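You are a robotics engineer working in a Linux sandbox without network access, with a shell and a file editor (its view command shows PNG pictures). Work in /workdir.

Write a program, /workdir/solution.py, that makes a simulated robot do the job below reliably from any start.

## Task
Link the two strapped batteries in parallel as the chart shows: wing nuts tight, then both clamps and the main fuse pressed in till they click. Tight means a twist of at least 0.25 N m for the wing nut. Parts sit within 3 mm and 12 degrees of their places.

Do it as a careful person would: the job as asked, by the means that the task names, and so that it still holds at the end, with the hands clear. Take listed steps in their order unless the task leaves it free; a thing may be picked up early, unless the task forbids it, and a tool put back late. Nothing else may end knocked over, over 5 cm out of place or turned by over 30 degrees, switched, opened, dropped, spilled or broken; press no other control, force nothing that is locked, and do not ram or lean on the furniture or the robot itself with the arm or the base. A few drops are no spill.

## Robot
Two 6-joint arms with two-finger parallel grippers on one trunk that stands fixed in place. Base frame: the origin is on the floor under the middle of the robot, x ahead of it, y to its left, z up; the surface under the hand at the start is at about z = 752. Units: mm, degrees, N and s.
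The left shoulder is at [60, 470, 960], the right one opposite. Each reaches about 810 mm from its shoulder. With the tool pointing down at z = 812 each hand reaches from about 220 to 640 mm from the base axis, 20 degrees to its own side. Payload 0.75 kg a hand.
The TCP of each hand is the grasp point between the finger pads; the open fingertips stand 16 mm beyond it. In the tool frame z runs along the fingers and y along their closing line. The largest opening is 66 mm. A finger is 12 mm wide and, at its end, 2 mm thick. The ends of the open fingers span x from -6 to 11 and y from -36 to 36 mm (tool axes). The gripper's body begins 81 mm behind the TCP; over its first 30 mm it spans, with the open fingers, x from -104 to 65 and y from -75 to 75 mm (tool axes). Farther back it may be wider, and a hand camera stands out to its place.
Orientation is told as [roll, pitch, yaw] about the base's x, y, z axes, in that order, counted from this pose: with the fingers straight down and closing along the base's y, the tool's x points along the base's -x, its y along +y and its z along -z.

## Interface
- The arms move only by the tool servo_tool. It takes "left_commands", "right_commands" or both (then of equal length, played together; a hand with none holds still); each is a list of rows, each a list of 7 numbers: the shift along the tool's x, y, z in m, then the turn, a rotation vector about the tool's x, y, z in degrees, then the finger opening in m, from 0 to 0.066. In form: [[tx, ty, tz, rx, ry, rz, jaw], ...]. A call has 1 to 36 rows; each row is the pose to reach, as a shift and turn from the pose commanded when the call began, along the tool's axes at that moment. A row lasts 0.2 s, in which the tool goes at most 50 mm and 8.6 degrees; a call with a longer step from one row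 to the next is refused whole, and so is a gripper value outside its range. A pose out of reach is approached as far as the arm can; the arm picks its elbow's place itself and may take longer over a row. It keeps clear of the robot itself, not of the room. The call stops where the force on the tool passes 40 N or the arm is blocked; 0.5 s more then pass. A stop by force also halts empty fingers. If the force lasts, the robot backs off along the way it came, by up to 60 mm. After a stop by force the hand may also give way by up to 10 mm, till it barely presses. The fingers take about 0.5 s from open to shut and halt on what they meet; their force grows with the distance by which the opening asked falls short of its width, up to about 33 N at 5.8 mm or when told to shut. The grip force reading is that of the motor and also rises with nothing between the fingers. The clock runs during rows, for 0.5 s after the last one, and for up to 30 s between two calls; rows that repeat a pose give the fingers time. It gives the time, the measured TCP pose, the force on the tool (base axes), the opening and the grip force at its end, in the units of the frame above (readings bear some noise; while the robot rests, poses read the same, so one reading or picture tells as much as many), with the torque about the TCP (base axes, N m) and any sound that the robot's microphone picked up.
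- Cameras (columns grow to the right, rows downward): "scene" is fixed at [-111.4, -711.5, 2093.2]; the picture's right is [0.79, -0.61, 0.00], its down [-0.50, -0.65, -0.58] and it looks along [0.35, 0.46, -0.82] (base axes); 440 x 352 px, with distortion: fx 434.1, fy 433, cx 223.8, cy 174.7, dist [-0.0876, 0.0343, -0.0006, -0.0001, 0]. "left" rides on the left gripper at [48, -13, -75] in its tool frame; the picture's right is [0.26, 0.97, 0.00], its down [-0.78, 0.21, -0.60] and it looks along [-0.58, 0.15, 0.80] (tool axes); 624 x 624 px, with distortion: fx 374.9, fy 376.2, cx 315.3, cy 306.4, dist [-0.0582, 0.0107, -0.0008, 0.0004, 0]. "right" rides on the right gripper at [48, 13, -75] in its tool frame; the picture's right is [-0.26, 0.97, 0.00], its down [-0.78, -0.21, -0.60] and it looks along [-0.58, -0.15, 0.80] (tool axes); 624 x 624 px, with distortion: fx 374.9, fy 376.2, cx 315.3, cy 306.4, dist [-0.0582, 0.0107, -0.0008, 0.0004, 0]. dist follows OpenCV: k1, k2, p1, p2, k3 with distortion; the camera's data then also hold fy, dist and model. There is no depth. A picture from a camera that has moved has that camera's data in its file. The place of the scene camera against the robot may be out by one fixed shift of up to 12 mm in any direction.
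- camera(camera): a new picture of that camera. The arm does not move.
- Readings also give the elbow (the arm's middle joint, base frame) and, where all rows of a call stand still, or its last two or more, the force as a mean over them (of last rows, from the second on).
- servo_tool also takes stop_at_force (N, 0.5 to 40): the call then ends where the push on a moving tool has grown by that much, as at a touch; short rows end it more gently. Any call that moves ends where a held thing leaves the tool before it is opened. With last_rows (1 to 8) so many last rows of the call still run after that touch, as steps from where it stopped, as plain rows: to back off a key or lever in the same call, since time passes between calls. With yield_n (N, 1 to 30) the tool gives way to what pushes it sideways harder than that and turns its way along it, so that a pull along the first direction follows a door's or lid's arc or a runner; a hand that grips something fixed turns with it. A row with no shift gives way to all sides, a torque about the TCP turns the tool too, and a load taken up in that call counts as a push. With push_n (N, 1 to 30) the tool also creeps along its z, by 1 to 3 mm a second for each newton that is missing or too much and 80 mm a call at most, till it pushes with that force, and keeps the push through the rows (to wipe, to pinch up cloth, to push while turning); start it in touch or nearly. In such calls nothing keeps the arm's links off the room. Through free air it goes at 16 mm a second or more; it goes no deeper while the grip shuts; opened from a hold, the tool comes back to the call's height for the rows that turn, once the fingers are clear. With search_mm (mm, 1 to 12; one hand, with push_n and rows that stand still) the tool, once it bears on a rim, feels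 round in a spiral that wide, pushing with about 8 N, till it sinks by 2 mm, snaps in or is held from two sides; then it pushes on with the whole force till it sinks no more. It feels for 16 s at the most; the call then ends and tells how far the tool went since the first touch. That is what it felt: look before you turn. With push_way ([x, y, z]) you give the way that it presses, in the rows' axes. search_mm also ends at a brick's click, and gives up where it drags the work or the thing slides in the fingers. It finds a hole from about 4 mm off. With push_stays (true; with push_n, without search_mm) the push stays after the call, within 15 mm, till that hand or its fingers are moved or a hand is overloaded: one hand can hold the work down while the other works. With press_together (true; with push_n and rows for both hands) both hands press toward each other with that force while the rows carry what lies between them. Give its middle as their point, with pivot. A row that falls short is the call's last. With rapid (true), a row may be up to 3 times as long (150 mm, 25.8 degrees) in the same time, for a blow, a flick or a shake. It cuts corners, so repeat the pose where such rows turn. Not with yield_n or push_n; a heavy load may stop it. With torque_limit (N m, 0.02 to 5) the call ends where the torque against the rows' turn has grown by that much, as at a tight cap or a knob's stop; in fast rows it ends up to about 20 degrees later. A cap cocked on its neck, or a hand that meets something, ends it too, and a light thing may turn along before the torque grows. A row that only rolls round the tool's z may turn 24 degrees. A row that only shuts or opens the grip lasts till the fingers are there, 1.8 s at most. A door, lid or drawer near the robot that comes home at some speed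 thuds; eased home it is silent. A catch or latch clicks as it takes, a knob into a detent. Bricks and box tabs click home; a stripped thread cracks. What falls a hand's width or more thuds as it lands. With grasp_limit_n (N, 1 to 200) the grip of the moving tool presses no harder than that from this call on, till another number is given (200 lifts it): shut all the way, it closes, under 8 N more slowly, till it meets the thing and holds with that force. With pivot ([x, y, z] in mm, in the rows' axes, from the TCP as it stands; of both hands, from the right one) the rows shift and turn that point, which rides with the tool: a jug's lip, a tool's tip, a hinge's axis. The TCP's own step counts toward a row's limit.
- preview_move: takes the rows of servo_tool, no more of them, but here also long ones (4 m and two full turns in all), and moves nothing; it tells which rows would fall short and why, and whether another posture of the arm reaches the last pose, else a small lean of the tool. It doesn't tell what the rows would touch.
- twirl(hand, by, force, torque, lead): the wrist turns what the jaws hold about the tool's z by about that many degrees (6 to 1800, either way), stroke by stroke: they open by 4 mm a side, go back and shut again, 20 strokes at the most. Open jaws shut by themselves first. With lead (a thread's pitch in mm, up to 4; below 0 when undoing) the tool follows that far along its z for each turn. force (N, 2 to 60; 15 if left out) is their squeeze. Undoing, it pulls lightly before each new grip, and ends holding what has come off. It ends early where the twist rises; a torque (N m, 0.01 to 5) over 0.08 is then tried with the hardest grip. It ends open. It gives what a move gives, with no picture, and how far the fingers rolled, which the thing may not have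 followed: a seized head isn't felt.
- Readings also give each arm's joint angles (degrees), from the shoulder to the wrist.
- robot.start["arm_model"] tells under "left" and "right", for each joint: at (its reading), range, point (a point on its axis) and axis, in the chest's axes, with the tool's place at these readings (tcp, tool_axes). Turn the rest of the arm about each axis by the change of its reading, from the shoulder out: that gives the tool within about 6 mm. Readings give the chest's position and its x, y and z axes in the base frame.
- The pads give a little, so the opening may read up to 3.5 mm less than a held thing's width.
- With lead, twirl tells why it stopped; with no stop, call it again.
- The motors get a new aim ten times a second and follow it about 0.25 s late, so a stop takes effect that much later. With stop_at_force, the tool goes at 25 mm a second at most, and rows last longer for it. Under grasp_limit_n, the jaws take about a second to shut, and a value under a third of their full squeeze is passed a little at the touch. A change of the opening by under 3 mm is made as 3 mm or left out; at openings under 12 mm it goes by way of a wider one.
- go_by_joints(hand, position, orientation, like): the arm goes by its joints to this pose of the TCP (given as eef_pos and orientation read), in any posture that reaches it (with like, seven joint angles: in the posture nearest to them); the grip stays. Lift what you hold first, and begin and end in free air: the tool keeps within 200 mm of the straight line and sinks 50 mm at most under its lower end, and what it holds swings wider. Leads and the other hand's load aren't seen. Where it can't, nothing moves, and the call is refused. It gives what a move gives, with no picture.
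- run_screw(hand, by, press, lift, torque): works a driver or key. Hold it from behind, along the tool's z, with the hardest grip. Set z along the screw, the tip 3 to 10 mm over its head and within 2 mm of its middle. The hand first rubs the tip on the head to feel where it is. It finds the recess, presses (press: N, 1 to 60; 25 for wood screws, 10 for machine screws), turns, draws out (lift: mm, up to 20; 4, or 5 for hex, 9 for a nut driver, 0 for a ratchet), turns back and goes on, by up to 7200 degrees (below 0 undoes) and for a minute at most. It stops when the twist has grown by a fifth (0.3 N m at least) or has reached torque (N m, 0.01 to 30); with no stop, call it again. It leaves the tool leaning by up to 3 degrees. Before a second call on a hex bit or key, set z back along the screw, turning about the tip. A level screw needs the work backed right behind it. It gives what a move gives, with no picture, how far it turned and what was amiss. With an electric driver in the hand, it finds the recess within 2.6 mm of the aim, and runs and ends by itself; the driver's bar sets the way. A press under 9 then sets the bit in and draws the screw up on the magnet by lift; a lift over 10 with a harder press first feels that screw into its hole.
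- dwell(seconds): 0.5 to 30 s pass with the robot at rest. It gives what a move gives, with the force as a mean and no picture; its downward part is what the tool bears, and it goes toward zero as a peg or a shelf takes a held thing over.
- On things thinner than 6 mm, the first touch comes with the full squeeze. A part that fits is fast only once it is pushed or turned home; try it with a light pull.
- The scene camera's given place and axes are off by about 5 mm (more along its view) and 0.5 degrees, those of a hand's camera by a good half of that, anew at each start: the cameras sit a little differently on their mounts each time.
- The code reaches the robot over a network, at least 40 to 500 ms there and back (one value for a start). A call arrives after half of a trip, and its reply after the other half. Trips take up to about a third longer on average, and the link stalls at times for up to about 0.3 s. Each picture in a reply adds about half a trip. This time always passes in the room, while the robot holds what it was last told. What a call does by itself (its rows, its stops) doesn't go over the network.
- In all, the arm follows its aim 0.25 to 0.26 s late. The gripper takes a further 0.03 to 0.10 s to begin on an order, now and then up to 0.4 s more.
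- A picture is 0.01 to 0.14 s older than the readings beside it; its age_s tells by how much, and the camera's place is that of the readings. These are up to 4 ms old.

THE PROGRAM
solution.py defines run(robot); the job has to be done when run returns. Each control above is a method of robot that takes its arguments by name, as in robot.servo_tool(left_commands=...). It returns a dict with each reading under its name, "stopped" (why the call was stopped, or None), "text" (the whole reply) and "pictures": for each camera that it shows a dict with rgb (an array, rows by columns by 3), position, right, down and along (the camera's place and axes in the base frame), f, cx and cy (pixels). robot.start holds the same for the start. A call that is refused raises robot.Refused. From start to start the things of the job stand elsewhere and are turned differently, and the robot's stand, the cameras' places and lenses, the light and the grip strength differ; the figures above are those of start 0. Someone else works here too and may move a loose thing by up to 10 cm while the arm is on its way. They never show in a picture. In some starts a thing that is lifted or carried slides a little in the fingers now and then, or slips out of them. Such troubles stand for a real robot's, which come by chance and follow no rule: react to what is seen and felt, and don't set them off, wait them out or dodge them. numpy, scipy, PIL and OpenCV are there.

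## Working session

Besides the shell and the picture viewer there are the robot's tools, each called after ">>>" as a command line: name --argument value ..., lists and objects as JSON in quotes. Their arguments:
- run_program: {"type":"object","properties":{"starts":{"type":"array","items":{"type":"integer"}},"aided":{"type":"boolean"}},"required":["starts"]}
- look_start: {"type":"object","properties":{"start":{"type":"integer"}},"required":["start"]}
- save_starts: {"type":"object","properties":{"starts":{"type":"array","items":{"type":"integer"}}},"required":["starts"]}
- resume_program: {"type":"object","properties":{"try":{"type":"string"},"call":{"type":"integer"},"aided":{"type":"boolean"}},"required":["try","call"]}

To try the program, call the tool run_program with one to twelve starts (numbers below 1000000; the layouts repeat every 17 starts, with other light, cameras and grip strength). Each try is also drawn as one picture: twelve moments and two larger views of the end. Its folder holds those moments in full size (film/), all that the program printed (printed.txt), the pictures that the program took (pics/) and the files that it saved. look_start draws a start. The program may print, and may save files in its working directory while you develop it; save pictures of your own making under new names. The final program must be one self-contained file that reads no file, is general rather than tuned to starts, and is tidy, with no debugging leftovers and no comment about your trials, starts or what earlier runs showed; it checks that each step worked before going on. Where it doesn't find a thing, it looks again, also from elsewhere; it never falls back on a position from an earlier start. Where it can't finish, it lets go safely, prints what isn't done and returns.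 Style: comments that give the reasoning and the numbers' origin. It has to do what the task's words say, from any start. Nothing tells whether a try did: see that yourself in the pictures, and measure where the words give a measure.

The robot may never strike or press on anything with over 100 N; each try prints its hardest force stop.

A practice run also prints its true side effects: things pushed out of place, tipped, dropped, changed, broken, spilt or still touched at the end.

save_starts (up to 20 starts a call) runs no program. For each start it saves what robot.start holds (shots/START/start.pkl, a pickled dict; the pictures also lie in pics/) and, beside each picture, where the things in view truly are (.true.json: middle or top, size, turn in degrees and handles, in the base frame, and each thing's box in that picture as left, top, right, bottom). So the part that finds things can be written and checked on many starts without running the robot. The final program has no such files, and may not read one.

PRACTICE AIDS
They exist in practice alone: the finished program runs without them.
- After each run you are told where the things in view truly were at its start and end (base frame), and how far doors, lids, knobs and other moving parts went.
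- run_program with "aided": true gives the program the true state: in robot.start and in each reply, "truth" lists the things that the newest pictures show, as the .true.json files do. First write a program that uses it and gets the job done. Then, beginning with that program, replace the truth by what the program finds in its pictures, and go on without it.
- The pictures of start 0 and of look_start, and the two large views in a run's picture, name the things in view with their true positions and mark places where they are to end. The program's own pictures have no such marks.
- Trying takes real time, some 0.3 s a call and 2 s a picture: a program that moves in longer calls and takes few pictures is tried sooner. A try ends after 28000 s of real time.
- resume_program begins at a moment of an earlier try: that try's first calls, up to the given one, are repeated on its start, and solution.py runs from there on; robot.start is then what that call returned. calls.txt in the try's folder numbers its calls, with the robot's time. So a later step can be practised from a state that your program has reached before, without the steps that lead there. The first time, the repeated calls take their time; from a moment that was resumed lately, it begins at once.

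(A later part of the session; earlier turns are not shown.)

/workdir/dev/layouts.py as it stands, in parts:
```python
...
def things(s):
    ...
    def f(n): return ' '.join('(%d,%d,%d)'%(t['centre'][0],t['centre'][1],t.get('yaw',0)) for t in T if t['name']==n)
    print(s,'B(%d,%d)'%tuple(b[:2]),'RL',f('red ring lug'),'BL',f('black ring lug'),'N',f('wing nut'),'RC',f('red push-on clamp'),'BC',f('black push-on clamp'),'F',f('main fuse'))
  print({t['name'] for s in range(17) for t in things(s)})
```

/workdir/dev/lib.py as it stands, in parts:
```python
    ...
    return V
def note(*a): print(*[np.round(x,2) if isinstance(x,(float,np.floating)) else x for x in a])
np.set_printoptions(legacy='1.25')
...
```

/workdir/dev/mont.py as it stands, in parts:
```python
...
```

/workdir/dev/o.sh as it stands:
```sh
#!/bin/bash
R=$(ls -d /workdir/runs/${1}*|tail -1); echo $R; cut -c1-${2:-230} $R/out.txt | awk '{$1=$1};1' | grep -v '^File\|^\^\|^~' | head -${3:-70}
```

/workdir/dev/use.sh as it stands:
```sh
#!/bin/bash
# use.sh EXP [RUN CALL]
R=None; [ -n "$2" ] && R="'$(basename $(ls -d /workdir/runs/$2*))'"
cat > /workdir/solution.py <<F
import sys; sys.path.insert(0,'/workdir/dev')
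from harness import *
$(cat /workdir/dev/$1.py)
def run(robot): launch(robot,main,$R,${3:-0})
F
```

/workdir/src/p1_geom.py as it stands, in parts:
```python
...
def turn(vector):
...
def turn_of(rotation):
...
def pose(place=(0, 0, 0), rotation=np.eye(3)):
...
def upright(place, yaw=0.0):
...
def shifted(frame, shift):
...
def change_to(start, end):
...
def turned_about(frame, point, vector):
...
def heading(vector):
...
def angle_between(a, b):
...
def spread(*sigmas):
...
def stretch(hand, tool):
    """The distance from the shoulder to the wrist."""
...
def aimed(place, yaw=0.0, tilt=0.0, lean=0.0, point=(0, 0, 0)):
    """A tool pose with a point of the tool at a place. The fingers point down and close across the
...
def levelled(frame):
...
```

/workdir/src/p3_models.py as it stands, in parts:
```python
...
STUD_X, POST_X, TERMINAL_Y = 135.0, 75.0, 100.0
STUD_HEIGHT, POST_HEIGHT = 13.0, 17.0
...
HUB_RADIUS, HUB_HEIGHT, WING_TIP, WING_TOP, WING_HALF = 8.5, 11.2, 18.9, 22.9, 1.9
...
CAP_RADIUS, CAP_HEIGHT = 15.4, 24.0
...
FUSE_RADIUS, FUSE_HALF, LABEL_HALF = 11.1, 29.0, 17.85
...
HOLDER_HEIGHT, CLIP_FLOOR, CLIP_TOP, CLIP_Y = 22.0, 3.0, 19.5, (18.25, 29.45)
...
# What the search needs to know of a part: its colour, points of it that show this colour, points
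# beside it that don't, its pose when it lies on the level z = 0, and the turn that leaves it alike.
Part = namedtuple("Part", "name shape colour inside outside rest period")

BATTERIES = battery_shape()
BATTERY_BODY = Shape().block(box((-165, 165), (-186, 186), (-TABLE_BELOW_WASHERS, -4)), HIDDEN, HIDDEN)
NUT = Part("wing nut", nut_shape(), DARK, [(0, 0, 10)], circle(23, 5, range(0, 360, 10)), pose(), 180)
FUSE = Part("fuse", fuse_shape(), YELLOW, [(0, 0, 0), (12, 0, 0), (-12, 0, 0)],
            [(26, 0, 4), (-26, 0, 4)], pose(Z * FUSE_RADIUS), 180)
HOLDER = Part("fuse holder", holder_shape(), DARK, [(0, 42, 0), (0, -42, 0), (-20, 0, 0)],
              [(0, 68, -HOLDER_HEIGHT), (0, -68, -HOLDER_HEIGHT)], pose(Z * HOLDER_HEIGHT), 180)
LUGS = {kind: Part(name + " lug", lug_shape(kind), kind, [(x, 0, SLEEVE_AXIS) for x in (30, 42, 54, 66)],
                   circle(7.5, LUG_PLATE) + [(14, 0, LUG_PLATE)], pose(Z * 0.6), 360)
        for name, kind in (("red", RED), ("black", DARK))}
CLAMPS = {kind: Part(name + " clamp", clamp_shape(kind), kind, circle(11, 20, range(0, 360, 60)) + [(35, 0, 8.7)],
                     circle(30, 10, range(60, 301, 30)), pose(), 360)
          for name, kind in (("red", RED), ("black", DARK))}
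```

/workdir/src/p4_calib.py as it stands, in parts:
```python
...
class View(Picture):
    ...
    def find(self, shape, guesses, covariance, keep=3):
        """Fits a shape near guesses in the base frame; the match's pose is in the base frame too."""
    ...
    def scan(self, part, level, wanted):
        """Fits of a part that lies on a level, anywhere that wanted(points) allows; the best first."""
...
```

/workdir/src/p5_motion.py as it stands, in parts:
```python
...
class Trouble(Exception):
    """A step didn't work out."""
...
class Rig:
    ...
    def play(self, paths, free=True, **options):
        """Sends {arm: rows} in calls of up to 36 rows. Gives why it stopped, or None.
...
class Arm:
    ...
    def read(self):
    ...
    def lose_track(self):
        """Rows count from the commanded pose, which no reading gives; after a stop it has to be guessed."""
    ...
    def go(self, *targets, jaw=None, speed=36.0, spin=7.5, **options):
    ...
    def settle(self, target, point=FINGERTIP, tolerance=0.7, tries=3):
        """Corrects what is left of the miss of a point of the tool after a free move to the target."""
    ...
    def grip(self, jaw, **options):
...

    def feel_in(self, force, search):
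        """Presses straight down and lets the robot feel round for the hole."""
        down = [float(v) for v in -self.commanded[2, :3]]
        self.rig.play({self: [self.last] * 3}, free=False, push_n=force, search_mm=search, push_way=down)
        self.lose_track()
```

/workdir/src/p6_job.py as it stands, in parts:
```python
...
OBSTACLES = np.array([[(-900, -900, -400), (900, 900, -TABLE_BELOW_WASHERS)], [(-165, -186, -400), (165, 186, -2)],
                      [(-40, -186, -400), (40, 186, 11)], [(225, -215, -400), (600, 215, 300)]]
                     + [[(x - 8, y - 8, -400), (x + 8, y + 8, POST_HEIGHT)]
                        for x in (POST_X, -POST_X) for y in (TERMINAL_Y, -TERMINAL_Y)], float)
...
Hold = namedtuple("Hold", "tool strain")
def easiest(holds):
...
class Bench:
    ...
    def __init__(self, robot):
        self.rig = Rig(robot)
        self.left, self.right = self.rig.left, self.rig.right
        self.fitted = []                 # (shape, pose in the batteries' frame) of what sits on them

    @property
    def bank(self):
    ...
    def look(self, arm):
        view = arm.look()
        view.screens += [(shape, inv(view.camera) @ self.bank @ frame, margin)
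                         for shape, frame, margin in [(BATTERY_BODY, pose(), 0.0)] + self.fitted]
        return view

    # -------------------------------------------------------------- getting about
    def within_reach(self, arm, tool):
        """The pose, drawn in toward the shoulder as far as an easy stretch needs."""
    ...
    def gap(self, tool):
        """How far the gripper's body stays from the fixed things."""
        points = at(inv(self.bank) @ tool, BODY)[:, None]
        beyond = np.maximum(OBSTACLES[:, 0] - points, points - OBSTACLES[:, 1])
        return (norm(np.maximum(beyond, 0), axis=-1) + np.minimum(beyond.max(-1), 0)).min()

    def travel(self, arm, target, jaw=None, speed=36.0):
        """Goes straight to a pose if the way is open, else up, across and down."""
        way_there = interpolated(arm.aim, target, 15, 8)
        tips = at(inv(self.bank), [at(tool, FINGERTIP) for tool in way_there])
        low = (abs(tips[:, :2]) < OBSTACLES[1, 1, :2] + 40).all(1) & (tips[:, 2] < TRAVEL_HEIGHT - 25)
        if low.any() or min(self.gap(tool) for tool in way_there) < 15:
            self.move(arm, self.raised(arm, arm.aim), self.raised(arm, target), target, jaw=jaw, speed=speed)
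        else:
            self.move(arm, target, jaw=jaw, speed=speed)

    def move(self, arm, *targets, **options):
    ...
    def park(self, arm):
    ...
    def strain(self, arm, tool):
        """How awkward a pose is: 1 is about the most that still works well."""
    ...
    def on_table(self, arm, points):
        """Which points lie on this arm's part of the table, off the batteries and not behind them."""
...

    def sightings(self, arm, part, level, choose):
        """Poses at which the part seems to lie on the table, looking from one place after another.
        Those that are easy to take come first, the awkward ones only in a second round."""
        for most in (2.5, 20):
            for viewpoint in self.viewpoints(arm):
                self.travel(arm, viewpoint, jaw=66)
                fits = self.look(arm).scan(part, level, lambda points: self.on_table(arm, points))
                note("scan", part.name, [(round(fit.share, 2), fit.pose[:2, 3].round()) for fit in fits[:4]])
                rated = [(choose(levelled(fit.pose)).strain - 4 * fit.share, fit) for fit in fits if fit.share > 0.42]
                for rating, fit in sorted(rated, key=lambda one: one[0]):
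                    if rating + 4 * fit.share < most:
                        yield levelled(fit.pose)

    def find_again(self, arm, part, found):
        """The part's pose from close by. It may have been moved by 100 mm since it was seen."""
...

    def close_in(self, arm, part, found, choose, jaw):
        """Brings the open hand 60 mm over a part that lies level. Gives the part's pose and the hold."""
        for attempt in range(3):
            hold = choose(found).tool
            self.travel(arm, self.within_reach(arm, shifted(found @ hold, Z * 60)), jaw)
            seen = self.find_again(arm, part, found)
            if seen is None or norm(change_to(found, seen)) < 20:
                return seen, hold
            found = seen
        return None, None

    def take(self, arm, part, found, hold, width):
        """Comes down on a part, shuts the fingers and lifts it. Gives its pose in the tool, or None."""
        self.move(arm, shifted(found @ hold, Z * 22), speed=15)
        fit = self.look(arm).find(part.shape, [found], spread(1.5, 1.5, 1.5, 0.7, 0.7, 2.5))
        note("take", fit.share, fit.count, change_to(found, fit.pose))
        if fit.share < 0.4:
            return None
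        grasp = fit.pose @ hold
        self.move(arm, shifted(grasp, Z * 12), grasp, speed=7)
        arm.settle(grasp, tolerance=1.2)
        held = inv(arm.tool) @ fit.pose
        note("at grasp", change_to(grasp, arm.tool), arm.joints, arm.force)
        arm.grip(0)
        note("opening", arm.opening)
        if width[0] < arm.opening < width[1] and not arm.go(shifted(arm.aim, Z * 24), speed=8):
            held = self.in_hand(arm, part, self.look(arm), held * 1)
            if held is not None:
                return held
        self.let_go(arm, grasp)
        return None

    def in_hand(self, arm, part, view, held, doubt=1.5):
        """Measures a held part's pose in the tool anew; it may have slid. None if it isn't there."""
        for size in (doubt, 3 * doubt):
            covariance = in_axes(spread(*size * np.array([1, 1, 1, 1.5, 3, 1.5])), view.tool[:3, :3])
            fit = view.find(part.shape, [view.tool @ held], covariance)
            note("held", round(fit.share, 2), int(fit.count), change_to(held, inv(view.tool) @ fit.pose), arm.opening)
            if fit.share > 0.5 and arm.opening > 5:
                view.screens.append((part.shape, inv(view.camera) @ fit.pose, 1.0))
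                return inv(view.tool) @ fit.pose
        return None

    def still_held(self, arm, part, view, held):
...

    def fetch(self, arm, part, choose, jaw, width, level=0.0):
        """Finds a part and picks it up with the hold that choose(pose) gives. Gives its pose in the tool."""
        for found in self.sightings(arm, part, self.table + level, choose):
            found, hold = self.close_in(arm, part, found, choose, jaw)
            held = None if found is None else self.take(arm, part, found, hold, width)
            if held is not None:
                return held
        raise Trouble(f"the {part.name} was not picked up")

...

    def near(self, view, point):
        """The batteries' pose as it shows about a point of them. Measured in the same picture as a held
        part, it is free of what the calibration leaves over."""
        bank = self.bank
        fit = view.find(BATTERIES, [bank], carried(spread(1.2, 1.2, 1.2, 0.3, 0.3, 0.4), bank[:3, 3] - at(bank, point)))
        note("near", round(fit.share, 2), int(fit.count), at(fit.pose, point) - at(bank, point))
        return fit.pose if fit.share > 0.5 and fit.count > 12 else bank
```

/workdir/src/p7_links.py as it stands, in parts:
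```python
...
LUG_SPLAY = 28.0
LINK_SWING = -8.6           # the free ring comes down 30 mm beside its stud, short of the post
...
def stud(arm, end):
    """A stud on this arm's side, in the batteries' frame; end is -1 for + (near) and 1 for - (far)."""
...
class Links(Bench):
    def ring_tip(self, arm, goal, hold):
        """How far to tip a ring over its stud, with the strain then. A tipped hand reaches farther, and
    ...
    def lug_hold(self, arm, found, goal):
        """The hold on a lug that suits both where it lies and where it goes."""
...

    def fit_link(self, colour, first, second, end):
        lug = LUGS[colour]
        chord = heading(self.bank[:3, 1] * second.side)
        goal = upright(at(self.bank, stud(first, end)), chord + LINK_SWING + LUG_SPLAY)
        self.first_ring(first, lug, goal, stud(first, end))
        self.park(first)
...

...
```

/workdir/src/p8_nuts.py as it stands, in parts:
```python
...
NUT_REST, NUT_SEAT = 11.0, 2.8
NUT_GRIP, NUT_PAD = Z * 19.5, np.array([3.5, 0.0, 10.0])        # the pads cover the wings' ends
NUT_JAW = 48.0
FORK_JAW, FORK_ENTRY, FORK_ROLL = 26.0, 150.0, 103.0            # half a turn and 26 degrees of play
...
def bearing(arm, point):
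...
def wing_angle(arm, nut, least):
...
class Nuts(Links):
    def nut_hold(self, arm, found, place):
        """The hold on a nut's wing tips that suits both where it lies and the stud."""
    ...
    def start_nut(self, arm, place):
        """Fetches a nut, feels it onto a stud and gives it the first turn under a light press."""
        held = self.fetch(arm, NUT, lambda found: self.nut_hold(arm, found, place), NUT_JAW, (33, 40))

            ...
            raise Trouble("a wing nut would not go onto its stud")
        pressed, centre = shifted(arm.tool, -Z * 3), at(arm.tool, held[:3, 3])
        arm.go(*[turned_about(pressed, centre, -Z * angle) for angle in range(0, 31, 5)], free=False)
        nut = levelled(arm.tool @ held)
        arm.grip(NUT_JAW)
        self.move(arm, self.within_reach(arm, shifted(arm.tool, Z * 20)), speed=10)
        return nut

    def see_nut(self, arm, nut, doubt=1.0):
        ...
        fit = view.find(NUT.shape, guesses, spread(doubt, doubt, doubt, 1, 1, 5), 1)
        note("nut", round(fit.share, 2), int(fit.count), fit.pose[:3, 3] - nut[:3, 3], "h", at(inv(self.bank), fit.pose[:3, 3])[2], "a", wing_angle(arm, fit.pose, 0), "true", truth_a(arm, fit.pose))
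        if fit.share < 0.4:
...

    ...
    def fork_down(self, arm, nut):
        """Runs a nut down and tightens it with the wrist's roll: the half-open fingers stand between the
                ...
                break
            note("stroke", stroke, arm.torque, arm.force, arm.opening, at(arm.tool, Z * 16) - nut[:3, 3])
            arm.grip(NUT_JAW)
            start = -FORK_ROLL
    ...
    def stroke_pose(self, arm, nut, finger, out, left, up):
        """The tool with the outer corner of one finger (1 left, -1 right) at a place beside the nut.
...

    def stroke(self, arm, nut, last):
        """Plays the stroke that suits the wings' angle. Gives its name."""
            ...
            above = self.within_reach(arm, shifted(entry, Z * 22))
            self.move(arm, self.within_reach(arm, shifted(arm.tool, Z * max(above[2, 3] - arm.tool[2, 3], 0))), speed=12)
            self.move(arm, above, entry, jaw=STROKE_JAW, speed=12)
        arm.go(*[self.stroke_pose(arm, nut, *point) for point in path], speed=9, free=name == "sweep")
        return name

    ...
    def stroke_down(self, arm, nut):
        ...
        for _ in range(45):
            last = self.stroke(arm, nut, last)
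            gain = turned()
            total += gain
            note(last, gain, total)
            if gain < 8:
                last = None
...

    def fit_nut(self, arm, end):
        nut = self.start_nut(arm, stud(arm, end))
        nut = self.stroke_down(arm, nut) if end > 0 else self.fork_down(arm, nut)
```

```bash
cd /workdir
cat > dev/e27.py <<'E'
def tr(r,n): return [(t['centre'],t['yaw'],t['tilt']) for t in r.things(n)]
def main(job,r):
    self=job
    for arm,colour,end in((job.right,RED,-1),(job.left,DARK,1)):
        part=CLAMPS[colour];place=np.array([end*POST_X,arm.side*TERMINAL_Y,0]);goal=upright(at(job.bank,place),90*arm.side)
        def choose(found):
            def hold(yaw,tilt,twist):
                tool=aimed(Z*17,yaw,tilt,0,np.array([4,0,10.]))
                return Hold(tool,self.strain(arm,found@tool)+self.strain(arm,shifted(goal,Z*25)@tool)+(tilt/60)**2+((yaw-180)/60)**2)
            h=easiest(hold(y,t,0) for y in(180,165,195,150,210) for t in range(0,50,3));print('hold',round(h.strain,2),round(angle_between(h.tool[:3,2],-Z)));return h
        held=job.fetch(arm,part,choose,46,(27,34))
        tool=lambda h:pose(target+Z*h,goal[:3,:3])@inv(held)
        target=goal[:3,3]
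        job.move(arm,job.within_reach(arm,shifted(arm.aim,Z*(tool(45)[2,3]-arm.aim[2,3]))),tool(45),speed=20)
        print('F',arm.force)
        job.move(arm,tool(POST_HEIGHT+12),speed=10)
        v=job.look(arm);held=job.still_held(arm,part,v,held);target=at(job.near(v,place),place)
        job.move(arm,tool(POST_HEIGHT+4),speed=6);arm.settle(tool(POST_HEIGHT+4),held[:3,3]);print('F',arm.force,at(arm.tool,held[:3,3])-target)
        arm.feel_in(10,5)
        held=job.still_held(arm,part,job.look(arm),held);print('off',at(arm.tool,held[:3,3])-target,arm.force,tr(r,part.name.replace('clamp','push-on clamp')))
        c=levelled(arm.tool@held)
        arm.grip(46);job.move(arm,shifted(arm.tool,Z*25),speed=10)
        f=job.look(arm).find(part.shape,[c],spread(2,2,2,3,3,5));print('free',f.share,f.pose[:3,3]-target,turn_of(f.pose[:3,:3]@goal[:3,:3].T),tr(r,part.name.replace('clamp','push-on clamp')))
        top=at(f.pose,Z*CAP_HEIGHT)
        tilt=next(t for t in range(0,50,2) if stretch(arm.hand,aimed(top+Z*8,bearing(arm,top),t,0,(8,0,16)))<565)
        P=np.array([5 if tilt<3 else 9,0,16.]);t=aimed(top,bearing(arm,top),tilt,0,P)
        job.move(arm,shifted(t,Z*15),jaw=0,speed=15);job.move(arm,shifted(t,Z*4),speed=6);arm.settle(shifted(t,Z*4),P)
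        for F in(10,18,26,30):
            job.rig.play({arm:[arm.last]*10},free=False,push_n=F,push_way=[float(x) for x in -arm.commanded[2,:3]]);arm.lose_track()
            print(F,tilt,at(arm.tool,P)-top,arm.force)
            if 'click' in job.rig.reply['text']: break
        job.move(arm,shifted(t,Z*25),speed=10);arm.grip(46)
        f=job.look(arm).find(part.shape,[shifted(f.pose,-Z*h) for h in(0,3,6,9)],spread(2,2,2,3,3,5));print('end',f.share,f.pose[:3,3]-target,turn_of(f.pose[:3,:3]@goal[:3,:3].T),tr(r,part.name.replace('clamp','push-on clamp')))
        job.park(arm)
E
dev/use.sh e27 040_start0 154
```

```text
(no output)
```

>>> resume_program --try "040_start0" --call 154 --aided true

```text
start 0: the program ran to its end; ended at 330 s after 85 calls; force stops 0; side effects: none; picture: runs/042_start0/film.png
truly, at the start (base frame, mm): red ring lug middle [266.0, -259.0, 746.0], turned -95.0 degrees; red ring lug middle [331.0, -409.0, 746.0], turned 141.0 degrees; black ring lug middle [315.0, 541.0, 746.0], turned -69.0 degrees; black ring lug middle [296.0, 379.0, 746.0], turned 55.0 degrees; wing nut middle [365.0, -215.0, 751.0], turned -33.0 degrees; wing nut middle [363.0, -319.0, 751.0], turned 14.0 degrees; red push-on clamp middle [630.0, -429.0, 752.0], turned 174.0 degrees; wing nut middle [411.0, 356.0, 751.0], turned -22.0 degrees; wing nut middle [363.0, 401.0, 751.0], turned 5.0 degrees; black push-on clamp middle [607.0, 566.0, 752.0], turned 5.0 degrees; main fuse middle [583.0, 501.0, 759.0], turned -3.0 degrees; red link middle [275.0, -344.0, 745.0]
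truly, at the end (base frame, mm): red ring lug middle [275.0, 152.0, 929.0], turned -118.0 degrees; red ring lug middle [275.0, -11.0, 929.0], turned 118.0 degrees; black ring lug middle [564.0, 151.0, 929.0], turned -62.0 degrees; black ring lug middle [564.0, -12.0, 929.0], turned 62.0 degrees; wing nut middle [365.0, -215.0, 751.0], turned -33.0 degrees; wing nut middle [363.0, -319.0, 751.0], turned 14.0 degrees; red push-on clamp middle [346.0, -44.0, 935.0], turned -85.0 degrees; wing nut middle [363.0, 401.0, 751.0], turned 5.0 degrees; black push-on clamp middle [502.0, 170.0, 947.0], turned -52.0 degrees; main fuse middle [583.0, 501.0, 759.0], turned -3.0 degrees; black feed middle [482.0, 320.0, 846.0]; red feed middle [426.0, -201.0, 822.0]; red link middle [250.0, 71.0, 924.0]; fuse rest middle [583.0, 499.0, 746.0], turned -3.0 degrees
```

```bash
cd /workdir; dev/o.sh 042 220 90
```

```text
/workdir/runs/042_start0
[157 t196] scan red clamp [(0.97, array([ 649., -427.])), (0.26, array([ 632., -421.])), (-0.2, array([ 588., -419.]))]
[157 t196] hold 0.02 9
[157 t196] hold 0.02 9
[160 t202] again red clamp 15 [(0.97, array([-5.6, 2.7, 4.4, 0.2, 0.6, -0. ]))]
[163 t204] take 0.95 96.14 [-0.33 0.1 -0.21 0.12 0.29 -0.09]
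[164 t206] at grasp [ 0.43 -0.73 0.78 0.04 -0.2 -0.3 ] [ 4.3 54.6 58.2 -1.5 58.7 9.9] [0.4 0.1 2.2]
[165 t207] opening 31.2
[168 t209] held 0.92 82 [-1.05 -0.16 -0.64 0.13 -0.42 0.19] 31.2
[169 t217] F [-3.1 -6.2 -2.9]
[172 t219] held 0.7 63 [-0.31 -0.24 0.23 0.49 -0.67 0.36] 31.2
[172 t219] near 0.73 113 [ 1.42 -1.11 0.01]
[176 t223] F [-3.4 -5.8 -1.9] [ 0.53 -0.57 20.42]
[177 t223] < servo_tool the right tool went since the first touch: [-3.1, -4.5, -15.3] | stopped in row 3 (right hand): it sank and bears again, or is held from two sides; the commanded pose is now the measured one
[179 t231] held 0.8 71 [ 0.48 0.27 -0.32 -0.47 1.44 -0.06] 31.2
[179 t231] off [-0.64 -1.86 4.67] [-1.3 -1.7 0.5] [([345.0, -44.0, 936.0], -90.0, 0)]
[183 t235] free 0.3305297805227519 [-2.41 1.06 6.07] [-5.63 -3.49 2.69] [([341.0, -46.0, 942.0], -87.0, 25)]
[189 t242] 10 4 [1.17 1.35 6.07] [ 3.3 5.2 11.3]
[190 t245] 18 4 [ 4.52 0.13 -4.23] [ 3.2 2.8 17.2]
[191 t245] < servo_tool heard: snap
[191 t247] 26 4 [ 5. 0.55 -5.22] [ 0.6 -1.5 28.3]
[192 t250] 30 4 [ 5.08 0.59 -5.25] [-0.2 -1.5 32.5]
[196 t253] end 0.8890641024680924 [-1.42 -0.59 3.84] [0.1 0.44 4.84] [([346.0, -44.0, 935.0], -85.0, 0)]
[200 t260] scan black clamp [(0.98, array([615., 569.])), (0.49, array([564., 484.])), (0.48, array([584., 481.])), (0.27, array([606., 352.]))]
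[200 t260] hold 0.0 3
[200 t260] hold 0.15 0
[200 t260] hold 0.0 3
[200 t260] hold 0.0 3
[203 t265] again black clamp 15 [(0.92, array([ 0.8, 0.1, -0.3, -1. , -0.3, -0.5]))]
[206 t268] take 0.87 79.86 [-0.36 0.47 -0.36 -0.59 -0.19 0.14]
[209 t271] at grasp [-0.4 -0.14 -1.01 -0.44 0.38 -0.27] [-11.4 55.4 56.8 4.6 64.2 -8.6] [-5.9 -0.8 1.1]
[210 t272] opening 31.2
[213 t274] held 0.91 73 [ 1.38 -0.51 0.57 -0. 0.39 -0.05] 31.2
[214 t282] F [-5.9 4.5 -2.5]
[217 t284] held 0.79 64 [-3.27 -0.13 0.91 0.65 -9.8 -1.1 ] 31.2
[217 t284] near 0.56 79 [0.61 1.42 0.49]
[218 t285] F [-6.1 6.4 -3.2] [-0.18 -0.45 21.26]
[219 t285] < servo_tool the left tool went since the first touch: [-0.9, 1.5, -0.5]
[221 t304] held 0.72 58 [-0.52 -0.08 0.1 0.18 -1.4 0.57] 31.2
[221 t304] off [1.09 0.34 2.34] [-7.1 0.1 9.2] [([495.0, 185.0, 935.0], -91.0, 3)]
[225 t307] free 0.7464495345420542 [ 0.6 -0.01 4.48] [-6.92 -6.66 -8.09] [([496.0, 185.0, 937.0], -98.0, 10)]
[231 t315] 10 2 [ 1.27 -1.62 3.71] [ 2.4 0.5 11.5]
[232 t318] 18 2 [ 1.89 -2.14 2.44] [ 0.4 2.4 18.5]
[233 t321] 26 2 [ 2.39 -2.03 -2.09] [-0.9 3.6 27. ]
[234 t323] 30 2 [ 3.1 -2.54 -3.76] [-1.3 3.2 33.5]
[238 t326] end 0.29408493086692006 [-5.26 4.05 7.88] [-7.46 -6.92 -4.61] [([497.0, 167.0, 948.0], -54.0, 88)]
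[239 t330] real 170
```

```bash
cd /workdir; python3 dev/show.py 042 172 179 183 196 217 221 225 238 -s 0.55 -n 4
```

```text
(no output)
```

View /workdir/view/a.png

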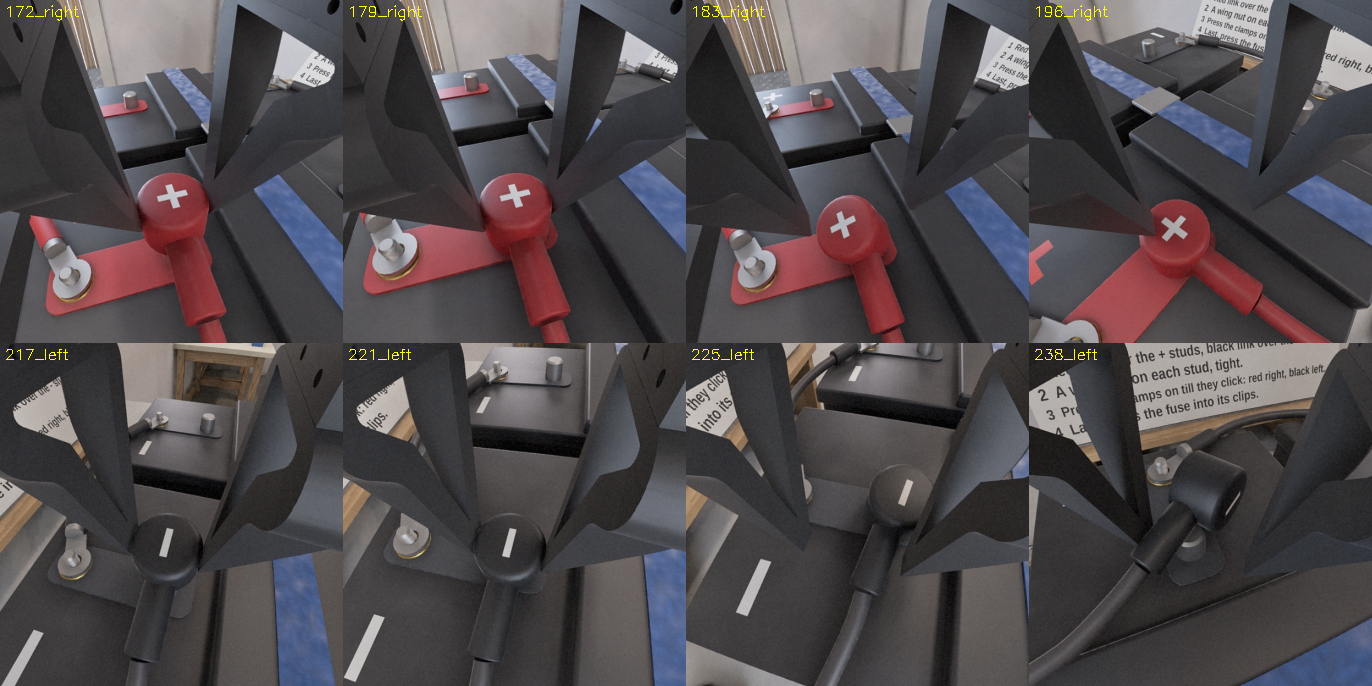

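```bash
cd /workdir
python3 - <<'E'
s=open('dev/e27.py').read()
s=s.replace('''        arm.feel_in(10,5)
''','''        arm.feel_in(10,5)
        for F in(15,20,25,30):
            job.rig.play({arm:[arm.last]*10},free=False,push_n=F,push_way=[float(x) for x in -arm.commanded[2,:3]]);arm.lose_track()
            print('gripped',F,at(arm.tool,held[:3,3])-target,arm.force,arm.opening)
            if 'snap' in job.rig.reply['text']: break
        snapped='snap' in job.rig.reply['text']
''')
s=s.replace("        top=at(f.pose,Z*CAP_HEIGHT)\n","        top=at(f.pose,Z*CAP_HEIGHT)\n        if snapped: job.park(arm);continue\n")
s=s.replace("jaw=0,","jaw=17,").replace("'click'","'snap'").replace("t=aimed(top,bearing(arm,top),tilt,0,P)","t=aimed(top,-90*arm.side,tilt,0,P)")
open('dev/e27.py','w').write(s)
E
dev/use.sh e27 040_start0 154
```

```text
(no output)
```

>>> resume_program --try "040_start0" --call 154 --aided true

```text
start 0: the program ran to its end; ended at 307 s after 68 calls; force stops 0; side effects: none; picture: runs/043_start0/film.png
truly, at the start (base frame, mm): red ring lug middle [266.0, -259.0, 746.0], turned -95.0 degrees; red ring lug middle [331.0, -409.0, 746.0], turned 141.0 degrees; black ring lug middle [315.0, 541.0, 746.0], turned -69.0 degrees; black ring lug middle [296.0, 379.0, 746.0], turned 55.0 degrees; wing nut middle [365.0, -215.0, 751.0], turned -33.0 degrees; wing nut middle [363.0, -319.0, 751.0], turned 14.0 degrees; red push-on clamp middle [630.0, -429.0, 752.0], turned 174.0 degrees; wing nut middle [411.0, 356.0, 751.0], turned -22.0 degrees; wing nut middle [363.0, 401.0, 751.0], turned 5.0 degrees; black push-on clamp middle [607.0, 566.0, 752.0], turned 5.0 degrees; main fuse middle [583.0, 501.0, 759.0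], turned -3.0 degrees; red link middle [275.0, -344.0, 745.0]
truly, at the end (base frame, mm): red ring lug middle [275.0, 152.0, 929.0], turned -118.0 degrees; red ring lug middle [275.0, -11.0, 929.0], turned 118.0 degrees; black ring lug middle [564.0, 151.0, 929.0], turned -62.0 degrees; black ring lug middle [564.0, -12.0, 929.0], turned 62.0 degrees; wing nut middle [365.0, -215.0, 751.0], turned -33.0 degrees; wing nut middle [363.0, -319.0, 751.0], turned 14.0 degrees; red push-on clamp middle [345.0, -44.0, 935.0], turned -90.0 degrees; wing nut middle [363.0, 401.0, 751.0], turned 5.0 degrees; black push-on clamp middle [496.0, 184.0, 935.0], turned -93.0 degrees; main fuse middle [583.0, 501.0, 759.0], turned -3.0 degrees; black feed middle [500.0, 341.0, 843.0]; red feed middle [423.0, -201.0, 821.0]; red link middle [250.0, 71.0, 924.0]; fuse rest middle [583.0, 499.0, 746.0], turned -3.0 degrees
```

```bash
cd /workdir; dev/o.sh 043 220 90 | grep -v 'hold\|scan\|again\|take\|grasp\|opening'
```

```text
/workdir/runs/043_start0
[169 t210] held 0.92 82 [-0.04 -0.11 0.25 0.21 -0.33 -0.17] 31.2
[170 t218] F [-3.5 -5.5 -3.4]
[173 t220] held 0.73 66 [-0.28 -0.25 0.34 0.48 -0.38 0.41] 31.2
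[173 t220] near 0.73 115 [ 1.68 -1.09 -0.08]
[177 t223] F [-3.3 -5.8 -2.9] [ 0.6 0.94 21.44]
[179 t233] gripped 15 [0.1 0.47 3.99] [-1.2 -3.6 15.3] 31.2
[180 t236] gripped 20 [0.44 0.86 3.62] [-3.4 -6.2 19.8] 31.2
[181 t236] < servo_tool heard: snap
[181 t238] gripped 25 [-0.14 0.88 0.83] [-5.5 -8.2 24.5] 31.2
[183 t239] held 0.73 68 [ 1.6 0.79 -2.76 -2.24 3.73 -0.39] 31.2
[183 t239] off [-0.97 -1.27 3.08] [-4.8 -8.7 23.7] [([345.0, -44.0, 935.0], -90.0, 0)]
[187 t243] free 0.7480651278282118 [-0.64 -1.37 3.6 ] [0.98 0.59 0.78] [([345.0, -44.0, 935.0], -90.0, 0)]
[205 t265] held 0.9 72 [ 0.66 -0.24 0.16 0.28 0.21 -0.14] 31.0
[206 t272] F [-6.2 5. -3. ]
[209 t274] held 0.8 62 [ -4.88 -0.07 0.85 0.78 -15.11 -0.48] 31.0
[209 t274] near 0.57 82 [0.62 1.74 0.31]
[213 t278] F [-3.5 3.5 -1.4] [-0.19 -0.05 21.83]
[214 t278] < servo_tool the left tool went since the first touch: [-1.5, 1.6, -0.4]
[215 t296] < servo_tool heard: snap
[215 t299] gripped 15 [1.03 0.07 1.54] [ 2.4 -5.3 15.1] 31.2
[217 t300] held 0.7 56 [-0.44 -0.6 -0.42 1.67 -1.17 0.49] 31.2
[217 t300] off [ 0.39 -0.41 1.74] [ 2.1 -4.2 15.2] [([495.0, 184.0, 935.0], -93.0, 3)]
[221 t303] free 0.7310286505699227 [-0.07 0.3 2.41] [-0.04 1.24 -2.9 ] [([496.0, 184.0, 935.0], -93.0, 0)]
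[222 t307] real 147
```

```bash
cd /workdir
python3 - <<'E'
p='src/p5_motion.py';s=open(p).read()
old=s[s.index('    def feel_in'):]
new='''    def press(self, force, **options):
        """Presses straight down for two seconds. Gives whether something was heard to snap in."""
        down = [float(v) for v in -self.commanded[2, :3]]
        self.rig.play({self: [self.last] * 10}, free=False, push_n=force, push_way=down, **options)
        self.lose_track()
        sounds = [line for line in self.rig.reply["text"].splitlines() if "heard" in line]
        return any("snap" in line or "click" in line for line in sounds)
'''
s=s.replace(old,new);open(p,'w').write(s)

p='src/p6_job.py';s=open(p).read()
s=s.replace('''        self.fitted = []                 # (shape, pose in the batteries' frame) of what sits on them
''','''        self.obstacles = OBSTACLES
        self.sources = {}                # for a hand that holds something, the tool's pose where it took it
''')
old=s[s.index('        view.screens += [(shape'):s.index('        return view\n')]
s=s.replace(old,'        view.screens.append((BATTERY_BODY, inv(view.camera) @ self.bank, 0.0))\n')
s=s.replace("beyond = np.maximum(OBSTACLES[:, 0] - points, points - OBSTACLES[:, 1])","beyond = np.maximum(self.obstacles[:, 0] - points, points - self.obstacles[:, 1])")
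s=s.replace('''    def travel(self, arm''','''    def occupy(self, place, radius, height):
        """Adds a part that now sits at a place on the batteries to the things to keep off."""
        self.obstacles = np.r_[self.obstacles, [place + [(-radius, -radius, 0), (radius, radius, height)]]]

    def rise(self, arm, height, **options):
        self.move(arm, self.within_reach(arm, shifted(arm.tool, Z * max(height, 0))), speed=12, **options)

    def travel(self, arm''')
old=s[s.index('    def take('):s.index('    def in_hand')]
new='''    def take(self, arm, part, found, hold):
        """Comes down on a part, shuts the fingers and lifts it. Gives its pose in the tool, or None."""
        self.move(arm, self.within_reach(arm, shifted(found @ hold, Z * 22)), speed=15)
        fit = self.look(arm).find(part.shape, [found], spread(1.5, 1.5, 1.5, 0.7, 0.7, 2.5))
        note("take", fit.share, fit.count, change_to(found, fit.pose))
        if fit.share < 0.4:
            return None
        grasp = fit.pose @ hold
        self.move(arm, shifted(grasp, Z * 12), grasp, speed=7)
        arm.settle(grasp, tolerance=1.2)
        held = inv(arm.tool) @ fit.pose
        note("at grasp", change_to(grasp, arm.tool), arm.joints, arm.force)
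        if norm(change_to(grasp, arm.tool)) < 7:
            arm.grip(0)
            self.sources[arm] = grasp
            if abs(arm.opening - part.width) < 3.5 and not arm.go(shifted(arm.aim, Z * 24), speed=8):
                held = self.in_hand(arm, part, self.look(arm), held)
                if held is not None:
                    return held
        note("not taken", arm.opening)
        self.put_back(arm)
        return None

'''
s=s.replace(old,new)
old=s[s.index('    def fetch('):s.index('    def near(')]
new='''    def pick(self, arm, part, found, choose):
        """Picks up a part from about where it was seen, with the hold that choose(pose) gives.
        Gives its pose in the tool, or None."""
        for _ in range(4):
            hold = choose(found).tool
            self.travel(arm, self.within_reach(arm, shifted(found @ hold, Z * 60)), part.width + part.play)
            before, found = found, self.find_again(arm, part, found)
            if found is None or choose(found).strain > 20:
                break
            held = self.take(arm, part, found, hold) if norm(change_to(before, found)) < 20 else None
            if held is not None:
                return held
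        return None

    def fetch(self, arm, part, choose):
        for found in self.sightings(arm, part, choose):
            held = self.pick(arm, part, found, choose)
            if held is not None:
                return held
        raise Trouble(f"the {part.name} was not picked up")

    def let_go(self, arm, extra=14.0, height=45.0):
        """Opens the fingers and rises."""
        arm.grip(min(arm.opening + extra, 66))
        self.sources.pop(arm, None)
        self.rise(arm, height)

    def put_back(self, arm):
        """Lays what a hand still holds where it was taken from, and frees the hand."""
        if arm in self.sources and arm.opening > 5:
            source = self.sources[arm]
            if norm(change_to(arm.tool, source)) > 40:
                self.rise(arm, 25)
                self.travel(arm, self.within_reach(arm, shifted(source, Z * 25)), speed=20)
            arm.go(shifted(source, Z), speed=8, free=False)
        self.let_go(arm)

    def lower_onto(self, arm, part, held, goal, locate, rim, rest):
        """Lowers a held part onto its seat, which locate(view) measures. It meets a rim this high over the
        seat if it is a little off, and comes to rest this high if not. Gives the part's pose in the tool,
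        the seat's pose, and whether it snapped in."""
        def tool(height):
            return shifted(goal, Z * height) @ inv(held)
        self.move(arm, self.within_reach(arm, tool(rim + 11)), speed=12)
        view = self.look(arm)
        held, goal = self.still_held(arm, part, view, held), locate(view)
        for _ in range(3):
            self.move(arm, tool(rim + 4), speed=6)
            arm.settle(tool(rim + 4), held[:3, 3])
            for options in ({}, {"search_mm": 5}):
                snapped = arm.press(8, **options)
                view = self.look(arm)
                held = self.still_held(arm, part, view, held)
                off = at(view.tool, held[:3, 3]) - goal[:3, 3]
                note("lowered", part.name, options, off, turn_of((view.tool @ held @ inv(goal))[:3, :3]), arm.force)
                if snapped or norm(off[:2]) < 3 and off[2] < rest:
                    return held, goal, snapped
            self.move(arm, tool(rim + 8), speed=8)
            view = self.look(arm)
            held, goal = self.still_held(arm, part, view, held), locate(view)
        raise Trouble(f"the {part.name} would not go onto its seat")

'''
s=s.replace(old,new)
old=s[s.index('    def close_in('):s.index('    def take(')]
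s=s.replace(old,'')
s=s.replace("def sightings(self, arm, part, level, choose):","def sightings(self, arm, part, choose):")
s=s.replace("scan(part, level, lambda points: self.on_table(arm, points))","scan(part, self.table + 8 * (part is FUSE), lambda points: self.on_table(arm, points))")
open(p,'w').write(s)

p='src/p3_models.py';s=open(p).read()
s=s.replace('''# beside it that don't, its pose when it lies on the level z = 0, and the turn that leaves it alike.
Part = namedtuple("Part", "name shape colour inside outside rest period")''','''# beside it that don't, its pose when it lies on the level z = 0, and the turn that leaves it alike.
# The fingers read its width when they hold it, and open wider by the play to take it.
Part = namedtuple("Part", "name shape colour inside outside rest period width play")''')
s=s.replace("pose(), 180)\nFUSE","pose(), 180, 37, 11)\nFUSE").replace("pose(Z * FUSE_RADIUS), 180)","pose(Z * FUSE_RADIUS), 180, 21.5, 14)").replace("pose(Z * HOLDER_HEIGHT), 180)","pose(Z * HOLDER_HEIGHT), 180, 0, 0)")
s=s.replace("pose(Z * 0.6), 360)","pose(Z * 0.6), 360, 11.5, 18)").replace("pose(), 360)\n","pose(), 360, 31, 15)\n")
open(p,'w').write(s)

p='src/p7_links.py';s=open(p).read()
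old=s[s.index('    def fit_link'):]
new='''    def ring_goal(self, arm, end, swing):
        """A lug on this arm's stud, with the link turned about that stud by an angle."""
        splay = LUG_SPLAY * arm.side * end
        return upright(at(self.bank, stud(arm, end)), heading(-self.bank[:3, 1] * arm.side) + splay + swing)

    def first_ring(self, arm, colour, end):
        lug, goal = LUGS[colour], self.ring_goal(arm, end, LINK_SWING)
        held = self.fetch(arm, lug, lambda found: self.lug_hold(arm, found, goal))
        self.travel(arm, self.within_reach(arm, shifted(goal, Z * 60) @ inv(held)), speed=25)
        self.thread_ring(arm, lug, held, goal, stud(arm, end))
        self.park(arm)

    def second_ring(self, arm, colour, end):
        """Lifts the free end, which lies on a circle round the first stud, onto the second one."""
        lug, goal = LUGS[colour], self.ring_goal(arm, end, 0)
        pivot = at(self.bank, stud(arm, end) * [1, -1, 1])
        found = turned_about(goal, pivot, Z * LINK_SWING)
        for height, swings in ((45, range(-6, 7, 2)), (35, range(-4, 5, 2)), (70, range(-20, 21, 2))):
            hold = self.lug_hold(arm, found, goal).tool
            self.travel(arm, self.within_reach(arm, shifted(found @ hold, Z * height)), lug.width + lug.play)
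            guesses = [turned_about(found, pivot, Z * swing) for swing in swings]
            fit = self.look(arm).find(lug.shape, guesses, spread(3, 3, 2, 3, 3, 4), 2)
            note("second", fit.share, fit.count, change_to(found, fit.pose))
            if fit.share > 0.45:
                found = levelled(fit.pose)
                held = self.take(arm, lug, found, self.lug_hold(arm, found, goal).tool)
                if held is not None:
                    self.thread_ring(arm, lug, held, goal, stud(arm, end))
                    return self.park(arm)
        raise Trouble(f"the free {lug.name} was not picked up")

    def thread_ring(self, arm, lug, held, goal, place):
        """Lowers a held ring over a stud. The hole has 0.6 mm of play, about what the arm can aim for, so
        the ring is rubbed round on the stud's top under a light press until the camera sees it sink."""
        def tool(height, aside=0 * Z):
            return pose(target + Z * height + aside, goal[:3, :3] @ turn(-Y * tip)) @ inv(held)
        target, tip = goal[:3, 3], self.ring_tip(arm, goal, inv(held))[1]
        self.move(arm, self.within_reach(arm, tool(STUD_HEIGHT + 9)), speed=12)
        for attempt in range(8):
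            view = self.look(arm)
            held = self.still_held(arm, lug, view, held)
            target = at(self.near(view, place), place)
            off = at(view.tool @ held, 0 * Z) - target
            note("ring", off, turn_of(view.tool[:3, :3] @ held[:3, :3] @ goal[:3, :3].T), arm.joints, stretch(arm.hand, arm.tool))
            if off[2] < STUD_HEIGHT - 2 and norm(off[:2]) < 2.5:
                break
            self.move(arm, tool(STUD_HEIGHT + 4), speed=6)
            arm.settle(tool(STUD_HEIGHT + 4), held[:3, 3])
            low = STUD_HEIGHT - 4.5 - min(attempt, 4)
            rubs = [tool(low, way(angle) * (1.5 + 0.3 * attempt)) for angle in range(0, 361, 60)]
            arm.go(tool(low + 1), *rubs, tool(low - 1), speed=4, free=False)
        else:
            raise Trouble(f"the {lug.name} would not go over its stud")
        arm.go(tool(1.0 + 0.45 * tip), speed=5, free=False)
        self.let_go(arm, height=30)
        fit = self.look(arm).find(lug.shape, [pose(target + Z * height, goal[:3, :3]) for height in (0, 4)],
                                  spread(1.5, 1.5, 2, 4, 4, 4))
        note("ring left", fit.share, fit.count, fit.pose[:3, 3] - target)
        if fit.share < 0.4 or norm((fit.pose[:3, 3] - target) / [4, 4, 8]) > 1:
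            raise Trouble(f"the {lug.name} did not stay on its stud")
'''
s=s.replace(old,new);open(p,'w').write(s)

p='src/p8_nuts.py';s=open(p).read()
old=s[s.index('        held = self.fetch(arm, NUT'):s.index('        pressed, centre =')]
new='''        held = self.fetch(arm, NUT, lambda found: self.nut_hold(arm, found, place))
        # The hand starts 15 degrees short of facing outward, to end as far beyond it.
        yaw = bearing(arm, at(self.bank, place)) + 15 + 90 * np.sign(held[1, 0])
        goal = upright(at(self.bank, place), yaw)
        self.travel(arm, self.within_reach(arm, shifted(goal, Z * 50) @ inv(held)), speed=25)
        held, _, _ = self.lower_onto(arm, NUT, held, goal, lambda view: upright(at(self.near(view, place), place), yaw),
                                     STUD_HEIGHT, NUT_REST + 1.2)
        note("engage from a", wing_angle(arm, arm.tool @ held, 0))
'''
s=s.replace(old,new)
s=s.replace('''        arm.grip(NUT_JAW)
        self.move(arm, self.within_reach(arm, shifted(arm.tool, Z * 20)), speed=10)
        return nut''','''        self.let_go(arm, NUT.play, 20)
        return nut''')
s=s.replace("NUT_JAW = 48.0","NUT_JAW = NUT.width + NUT.play")
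s=s.replace("self.move(arm, self.within_reach(arm, shifted(arm.tool, Z * max(above[2, 3] - arm.tool[2, 3], 0))), speed=12)","self.rise(arm, above[2, 3] - arm.tool[2, 3])")
s=s.replace('''        arm.go(*[self.stroke_pose(arm, nut, *point) for point in path], speed=9, free=name == "sweep")''','''        # The arm is stiff outward: a poke that meets a seated nut has to stop at the touch.
        options = {"free": False, "stop_at_force": 22} if name == "poke" and close else {"free": name == "sweep"}
        arm.go(*[self.stroke_pose(arm, nut, *point) for point in path], speed=9, **options)''')
s=s.replace("def stroke(self, arm, nut, last):","def stroke(self, arm, nut, last, close):").replace("self.stroke(arm, nut, last)","self.stroke(arm, nut, last, total > 1700)")
s=s.replace('''            note("stroke", stroke, arm.torque, arm.force, arm.opening, at(arm.tool, Z * 16) - nut[:3, 3])\n''','')
s=s.replace('''        note("nut", round(fit.share, 2)''','''        note("." if fit.share > 0.6 and doubt == 1 else "nut", round(fit.share, 2)''')
s=s.replace("            note(last, gain, total)\n","            note(last if gain < 60 else '.', last, gain, total, wing_angle(arm, nut, 0))\n")
s=s.replace('''else self.fork_down(arm, nut)
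''','''else self.fork_down(arm, nut)
        self.occupy(stud(arm, end), WING_TIP, NUT_SEAT + WING_TOP)
''')
open(p,'w').write(s)
E
cat > src/p9_job.py <<'E'


# ------------------------------------------------------------------ the clamps, the fuse, the whole job

CLAMP_GRIP, CLAMP_PAD = Z * 17.0, np.array([4.0, 0.0, 10.0])
FUSE_PAD = np.array([4.0, 0.0, 11.0])
FUSE_HOME = pose(Z * (CLIP_FLOOR + FUSE_RADIUS), turn(Z * 90))      # in the holder's frame
PUSHES = (16, 23, 30, 30)                                           # N; the task gives up to 30 for push fits


class Job(Nuts):
    def press_home(self, arm):
        for force in PUSHES:
            snapped = arm.press(force)
            note("press", force, arm.force, arm.tool[:3, 3], arm.opening)
            if snapped:
                return True
        return False

    def fit_clamp(self, arm, colour, end):
        """Presses a clamp on while still holding it: its cable is twisted and would cock a loose one."""
        clamp, place = CLAMPS[colour], np.array([end * POST_X, arm.side * TERMINAL_Y, 0.0])
        yaw = 90 * arm.side                                         # the short cable leaves toward its own side
        goal = upright(at(self.bank, place), yaw)

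        def choose(found):
            def hold(yaw, tilt):
                tool = aimed(CLAMP_GRIP, yaw, tilt, 0, CLAMP_PAD)
                strain = self.strain(arm, found @ tool) + self.strain(arm, shifted(goal, Z * 25) @ tool)
                return Hold(tool, strain + (tilt / 60) ** 2 + ((yaw - 180) / 60) ** 2)
            return easiest(hold(yaw, tilt) for yaw in range(150, 211, 15) for tilt in range(0, 50, 3))
        held = self.fetch(arm, clamp, choose)
        over = self.within_reach(arm, shifted(goal, Z * 45) @ inv(held))
        self.move(arm, self.within_reach(arm, shifted(arm.aim, Z * (over[2, 3] - arm.aim[2, 3]))), over, speed=20)
        held, goal, snapped = self.lower_onto(arm, clamp, held, goal,
                                              lambda view: upright(at(self.near(view, place), place), yaw),
                                              POST_HEIGHT, 9)
        snapped = snapped or self.press_home(arm)
        self.let_go(arm, height=25)
        fit = self.look(arm).find(clamp.shape, [shifted(goal, Z * 2)], spread(2, 2, 2, 3, 3, 6))
        note("clamp", snapped, fit.share, change_to(goal, fit.pose))
        if not snapped:
            raise Trouble(f"the {clamp.name} did not click")
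        self.occupy(place, CAP_RADIUS, CAP_HEIGHT)
        self.park(arm)

    def fuse_hold(self, arm, found, goal, leans=(0,)):
        """The hold across the fuse's middle. Being round, it may be laid down with the hand leaning."""
        def hold(yaw, tilt):
            tool = aimed(0 * Z, yaw, tilt, 0, FUSE_PAD)
            laid = min(self.strain(arm, goal @ pose(Z * 15, turn(Z * end) @ turn(X * lean)) @ tool) + (lean / 60) ** 2
                       for end in (0, 180) for lean in leans)
            return Hold(tool, self.strain(arm, found @ tool) + laid + (tilt / 80) ** 2)
        return easiest(hold(yaw, tilt) for yaw in (0, 180) for tilt in range(0, 46, 5))

    def fuse_goal(self, arm, held, goal, leans=(0,)):
        """The turn of the fuse, end for end and about its axis, at which the arm lays it most easily."""
        roll = np.degrees(np.arctan2(held[1, 2], held[1, 1] * np.sign(held[1, 1]))) * 0
        options = [(lean, goal @ pose(0 * Z, turn(Z * end) @ turn(X * lean))) for end in (0, 180) for lean in leans]
        return min(options, key=lambda one: self.strain(arm, shifted(one[1], Z * 15) @ inv(held)) + (one[0] / 60) ** 2)[1]

    def pass_fuse(self):
        """The fuse lies out of the right arm's reach, so the left one lays it on the flat of a battery."""
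        arm = self.left
        spot = self.bank @ upright((-92, -48 * np.sign(self.bank[1, 3]), FUSE_RADIUS - 2), 90)
        held = self.fetch(arm, FUSE, lambda found: self.fuse_hold(arm, found, spot))
        spot = self.fuse_goal(arm, held, spot)
        self.travel(arm, self.within_reach(arm, shifted(spot, Z * 45) @ inv(held)), speed=25)
        held = self.still_held(arm, FUSE, self.look(arm), held)
        self.move(arm, shifted(spot, Z * 5) @ inv(held), speed=8)
        arm.press(4)
        note("laid", change_to(spot, arm.tool @ held), arm.force)
        self.let_go(arm)
        self.park(arm)
        return spot

    def find_holder(self, arm):
        for found in self.sightings(arm, HOLDER, lambda found: Hold(None, 0)):
            self.travel(arm, self.within_reach(arm, aimed(at(found, Z * 90), bearing(arm, found[:3, 3]), 25)))
            found = self.find_again(arm, HOLDER, found)
            if found is not None:
                return found
        raise Trouble("the fuse holder was not found")

    def fit_fuse(self):
        arm, leans = self.right, range(-40, 41, 5)
        holder = self.find_holder(arm)
        self.park(arm)
        spot = self.pass_fuse()
        held = self.pick(arm, FUSE, spot, lambda found: self.fuse_hold(arm, found, holder @ FUSE_HOME, leans))
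        seat = inv(holder) @ self.fuse_goal(arm, held, holder @ FUSE_HOME, leans)
        note("seat", turn_of(seat[:3, :3] @ FUSE_HOME[:3, :3].T))

        def locate(view):
            fit = view.find(HOLDER.shape, [holder], spread(2.5, 2.5, 2.5, 0.5, 0.5, 1.5))
            note("holder", fit.share, fit.count, change_to(holder, fit.pose))
            return (fit.pose if fit.share > 0.4 else holder) @ seat
        self.travel(arm, self.within_reach(arm, shifted(holder @ seat, Z * 50) @ inv(held)), speed=25)
        held, goal, snapped = self.lower_onto(arm, FUSE, held, holder @ seat, locate, 13, 4.5)
        snapped = snapped or self.press_home(arm)
        self.let_go(arm, 7, 30)
        fit = self.look(arm).find(FUSE.shape, [goal], spread(2, 2, 2, 3, 3, 3))
        note("fuse", snapped, fit.share, change_to(goal, fit.pose))
        if not snapped:
            raise Trouble("the fuse did not click")
        self.park(arm)
E
cat > dev/e28.py <<'E'
def main(job,r):
    job.obstacles=OBSTACLES;job.sources={}
    job.fit_clamp(job.right,RED,-1);job.fit_clamp(job.left,DARK,1);print('== fuse')
    job.fit_fuse()
E
sed -i 's/^def note(\*a): print/def note(*a): a[0]=="." or print/' dev/lib.py
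dev/use.sh e28 040_start0 154; python3 -c "import solution"
```

```text
(no output)
```

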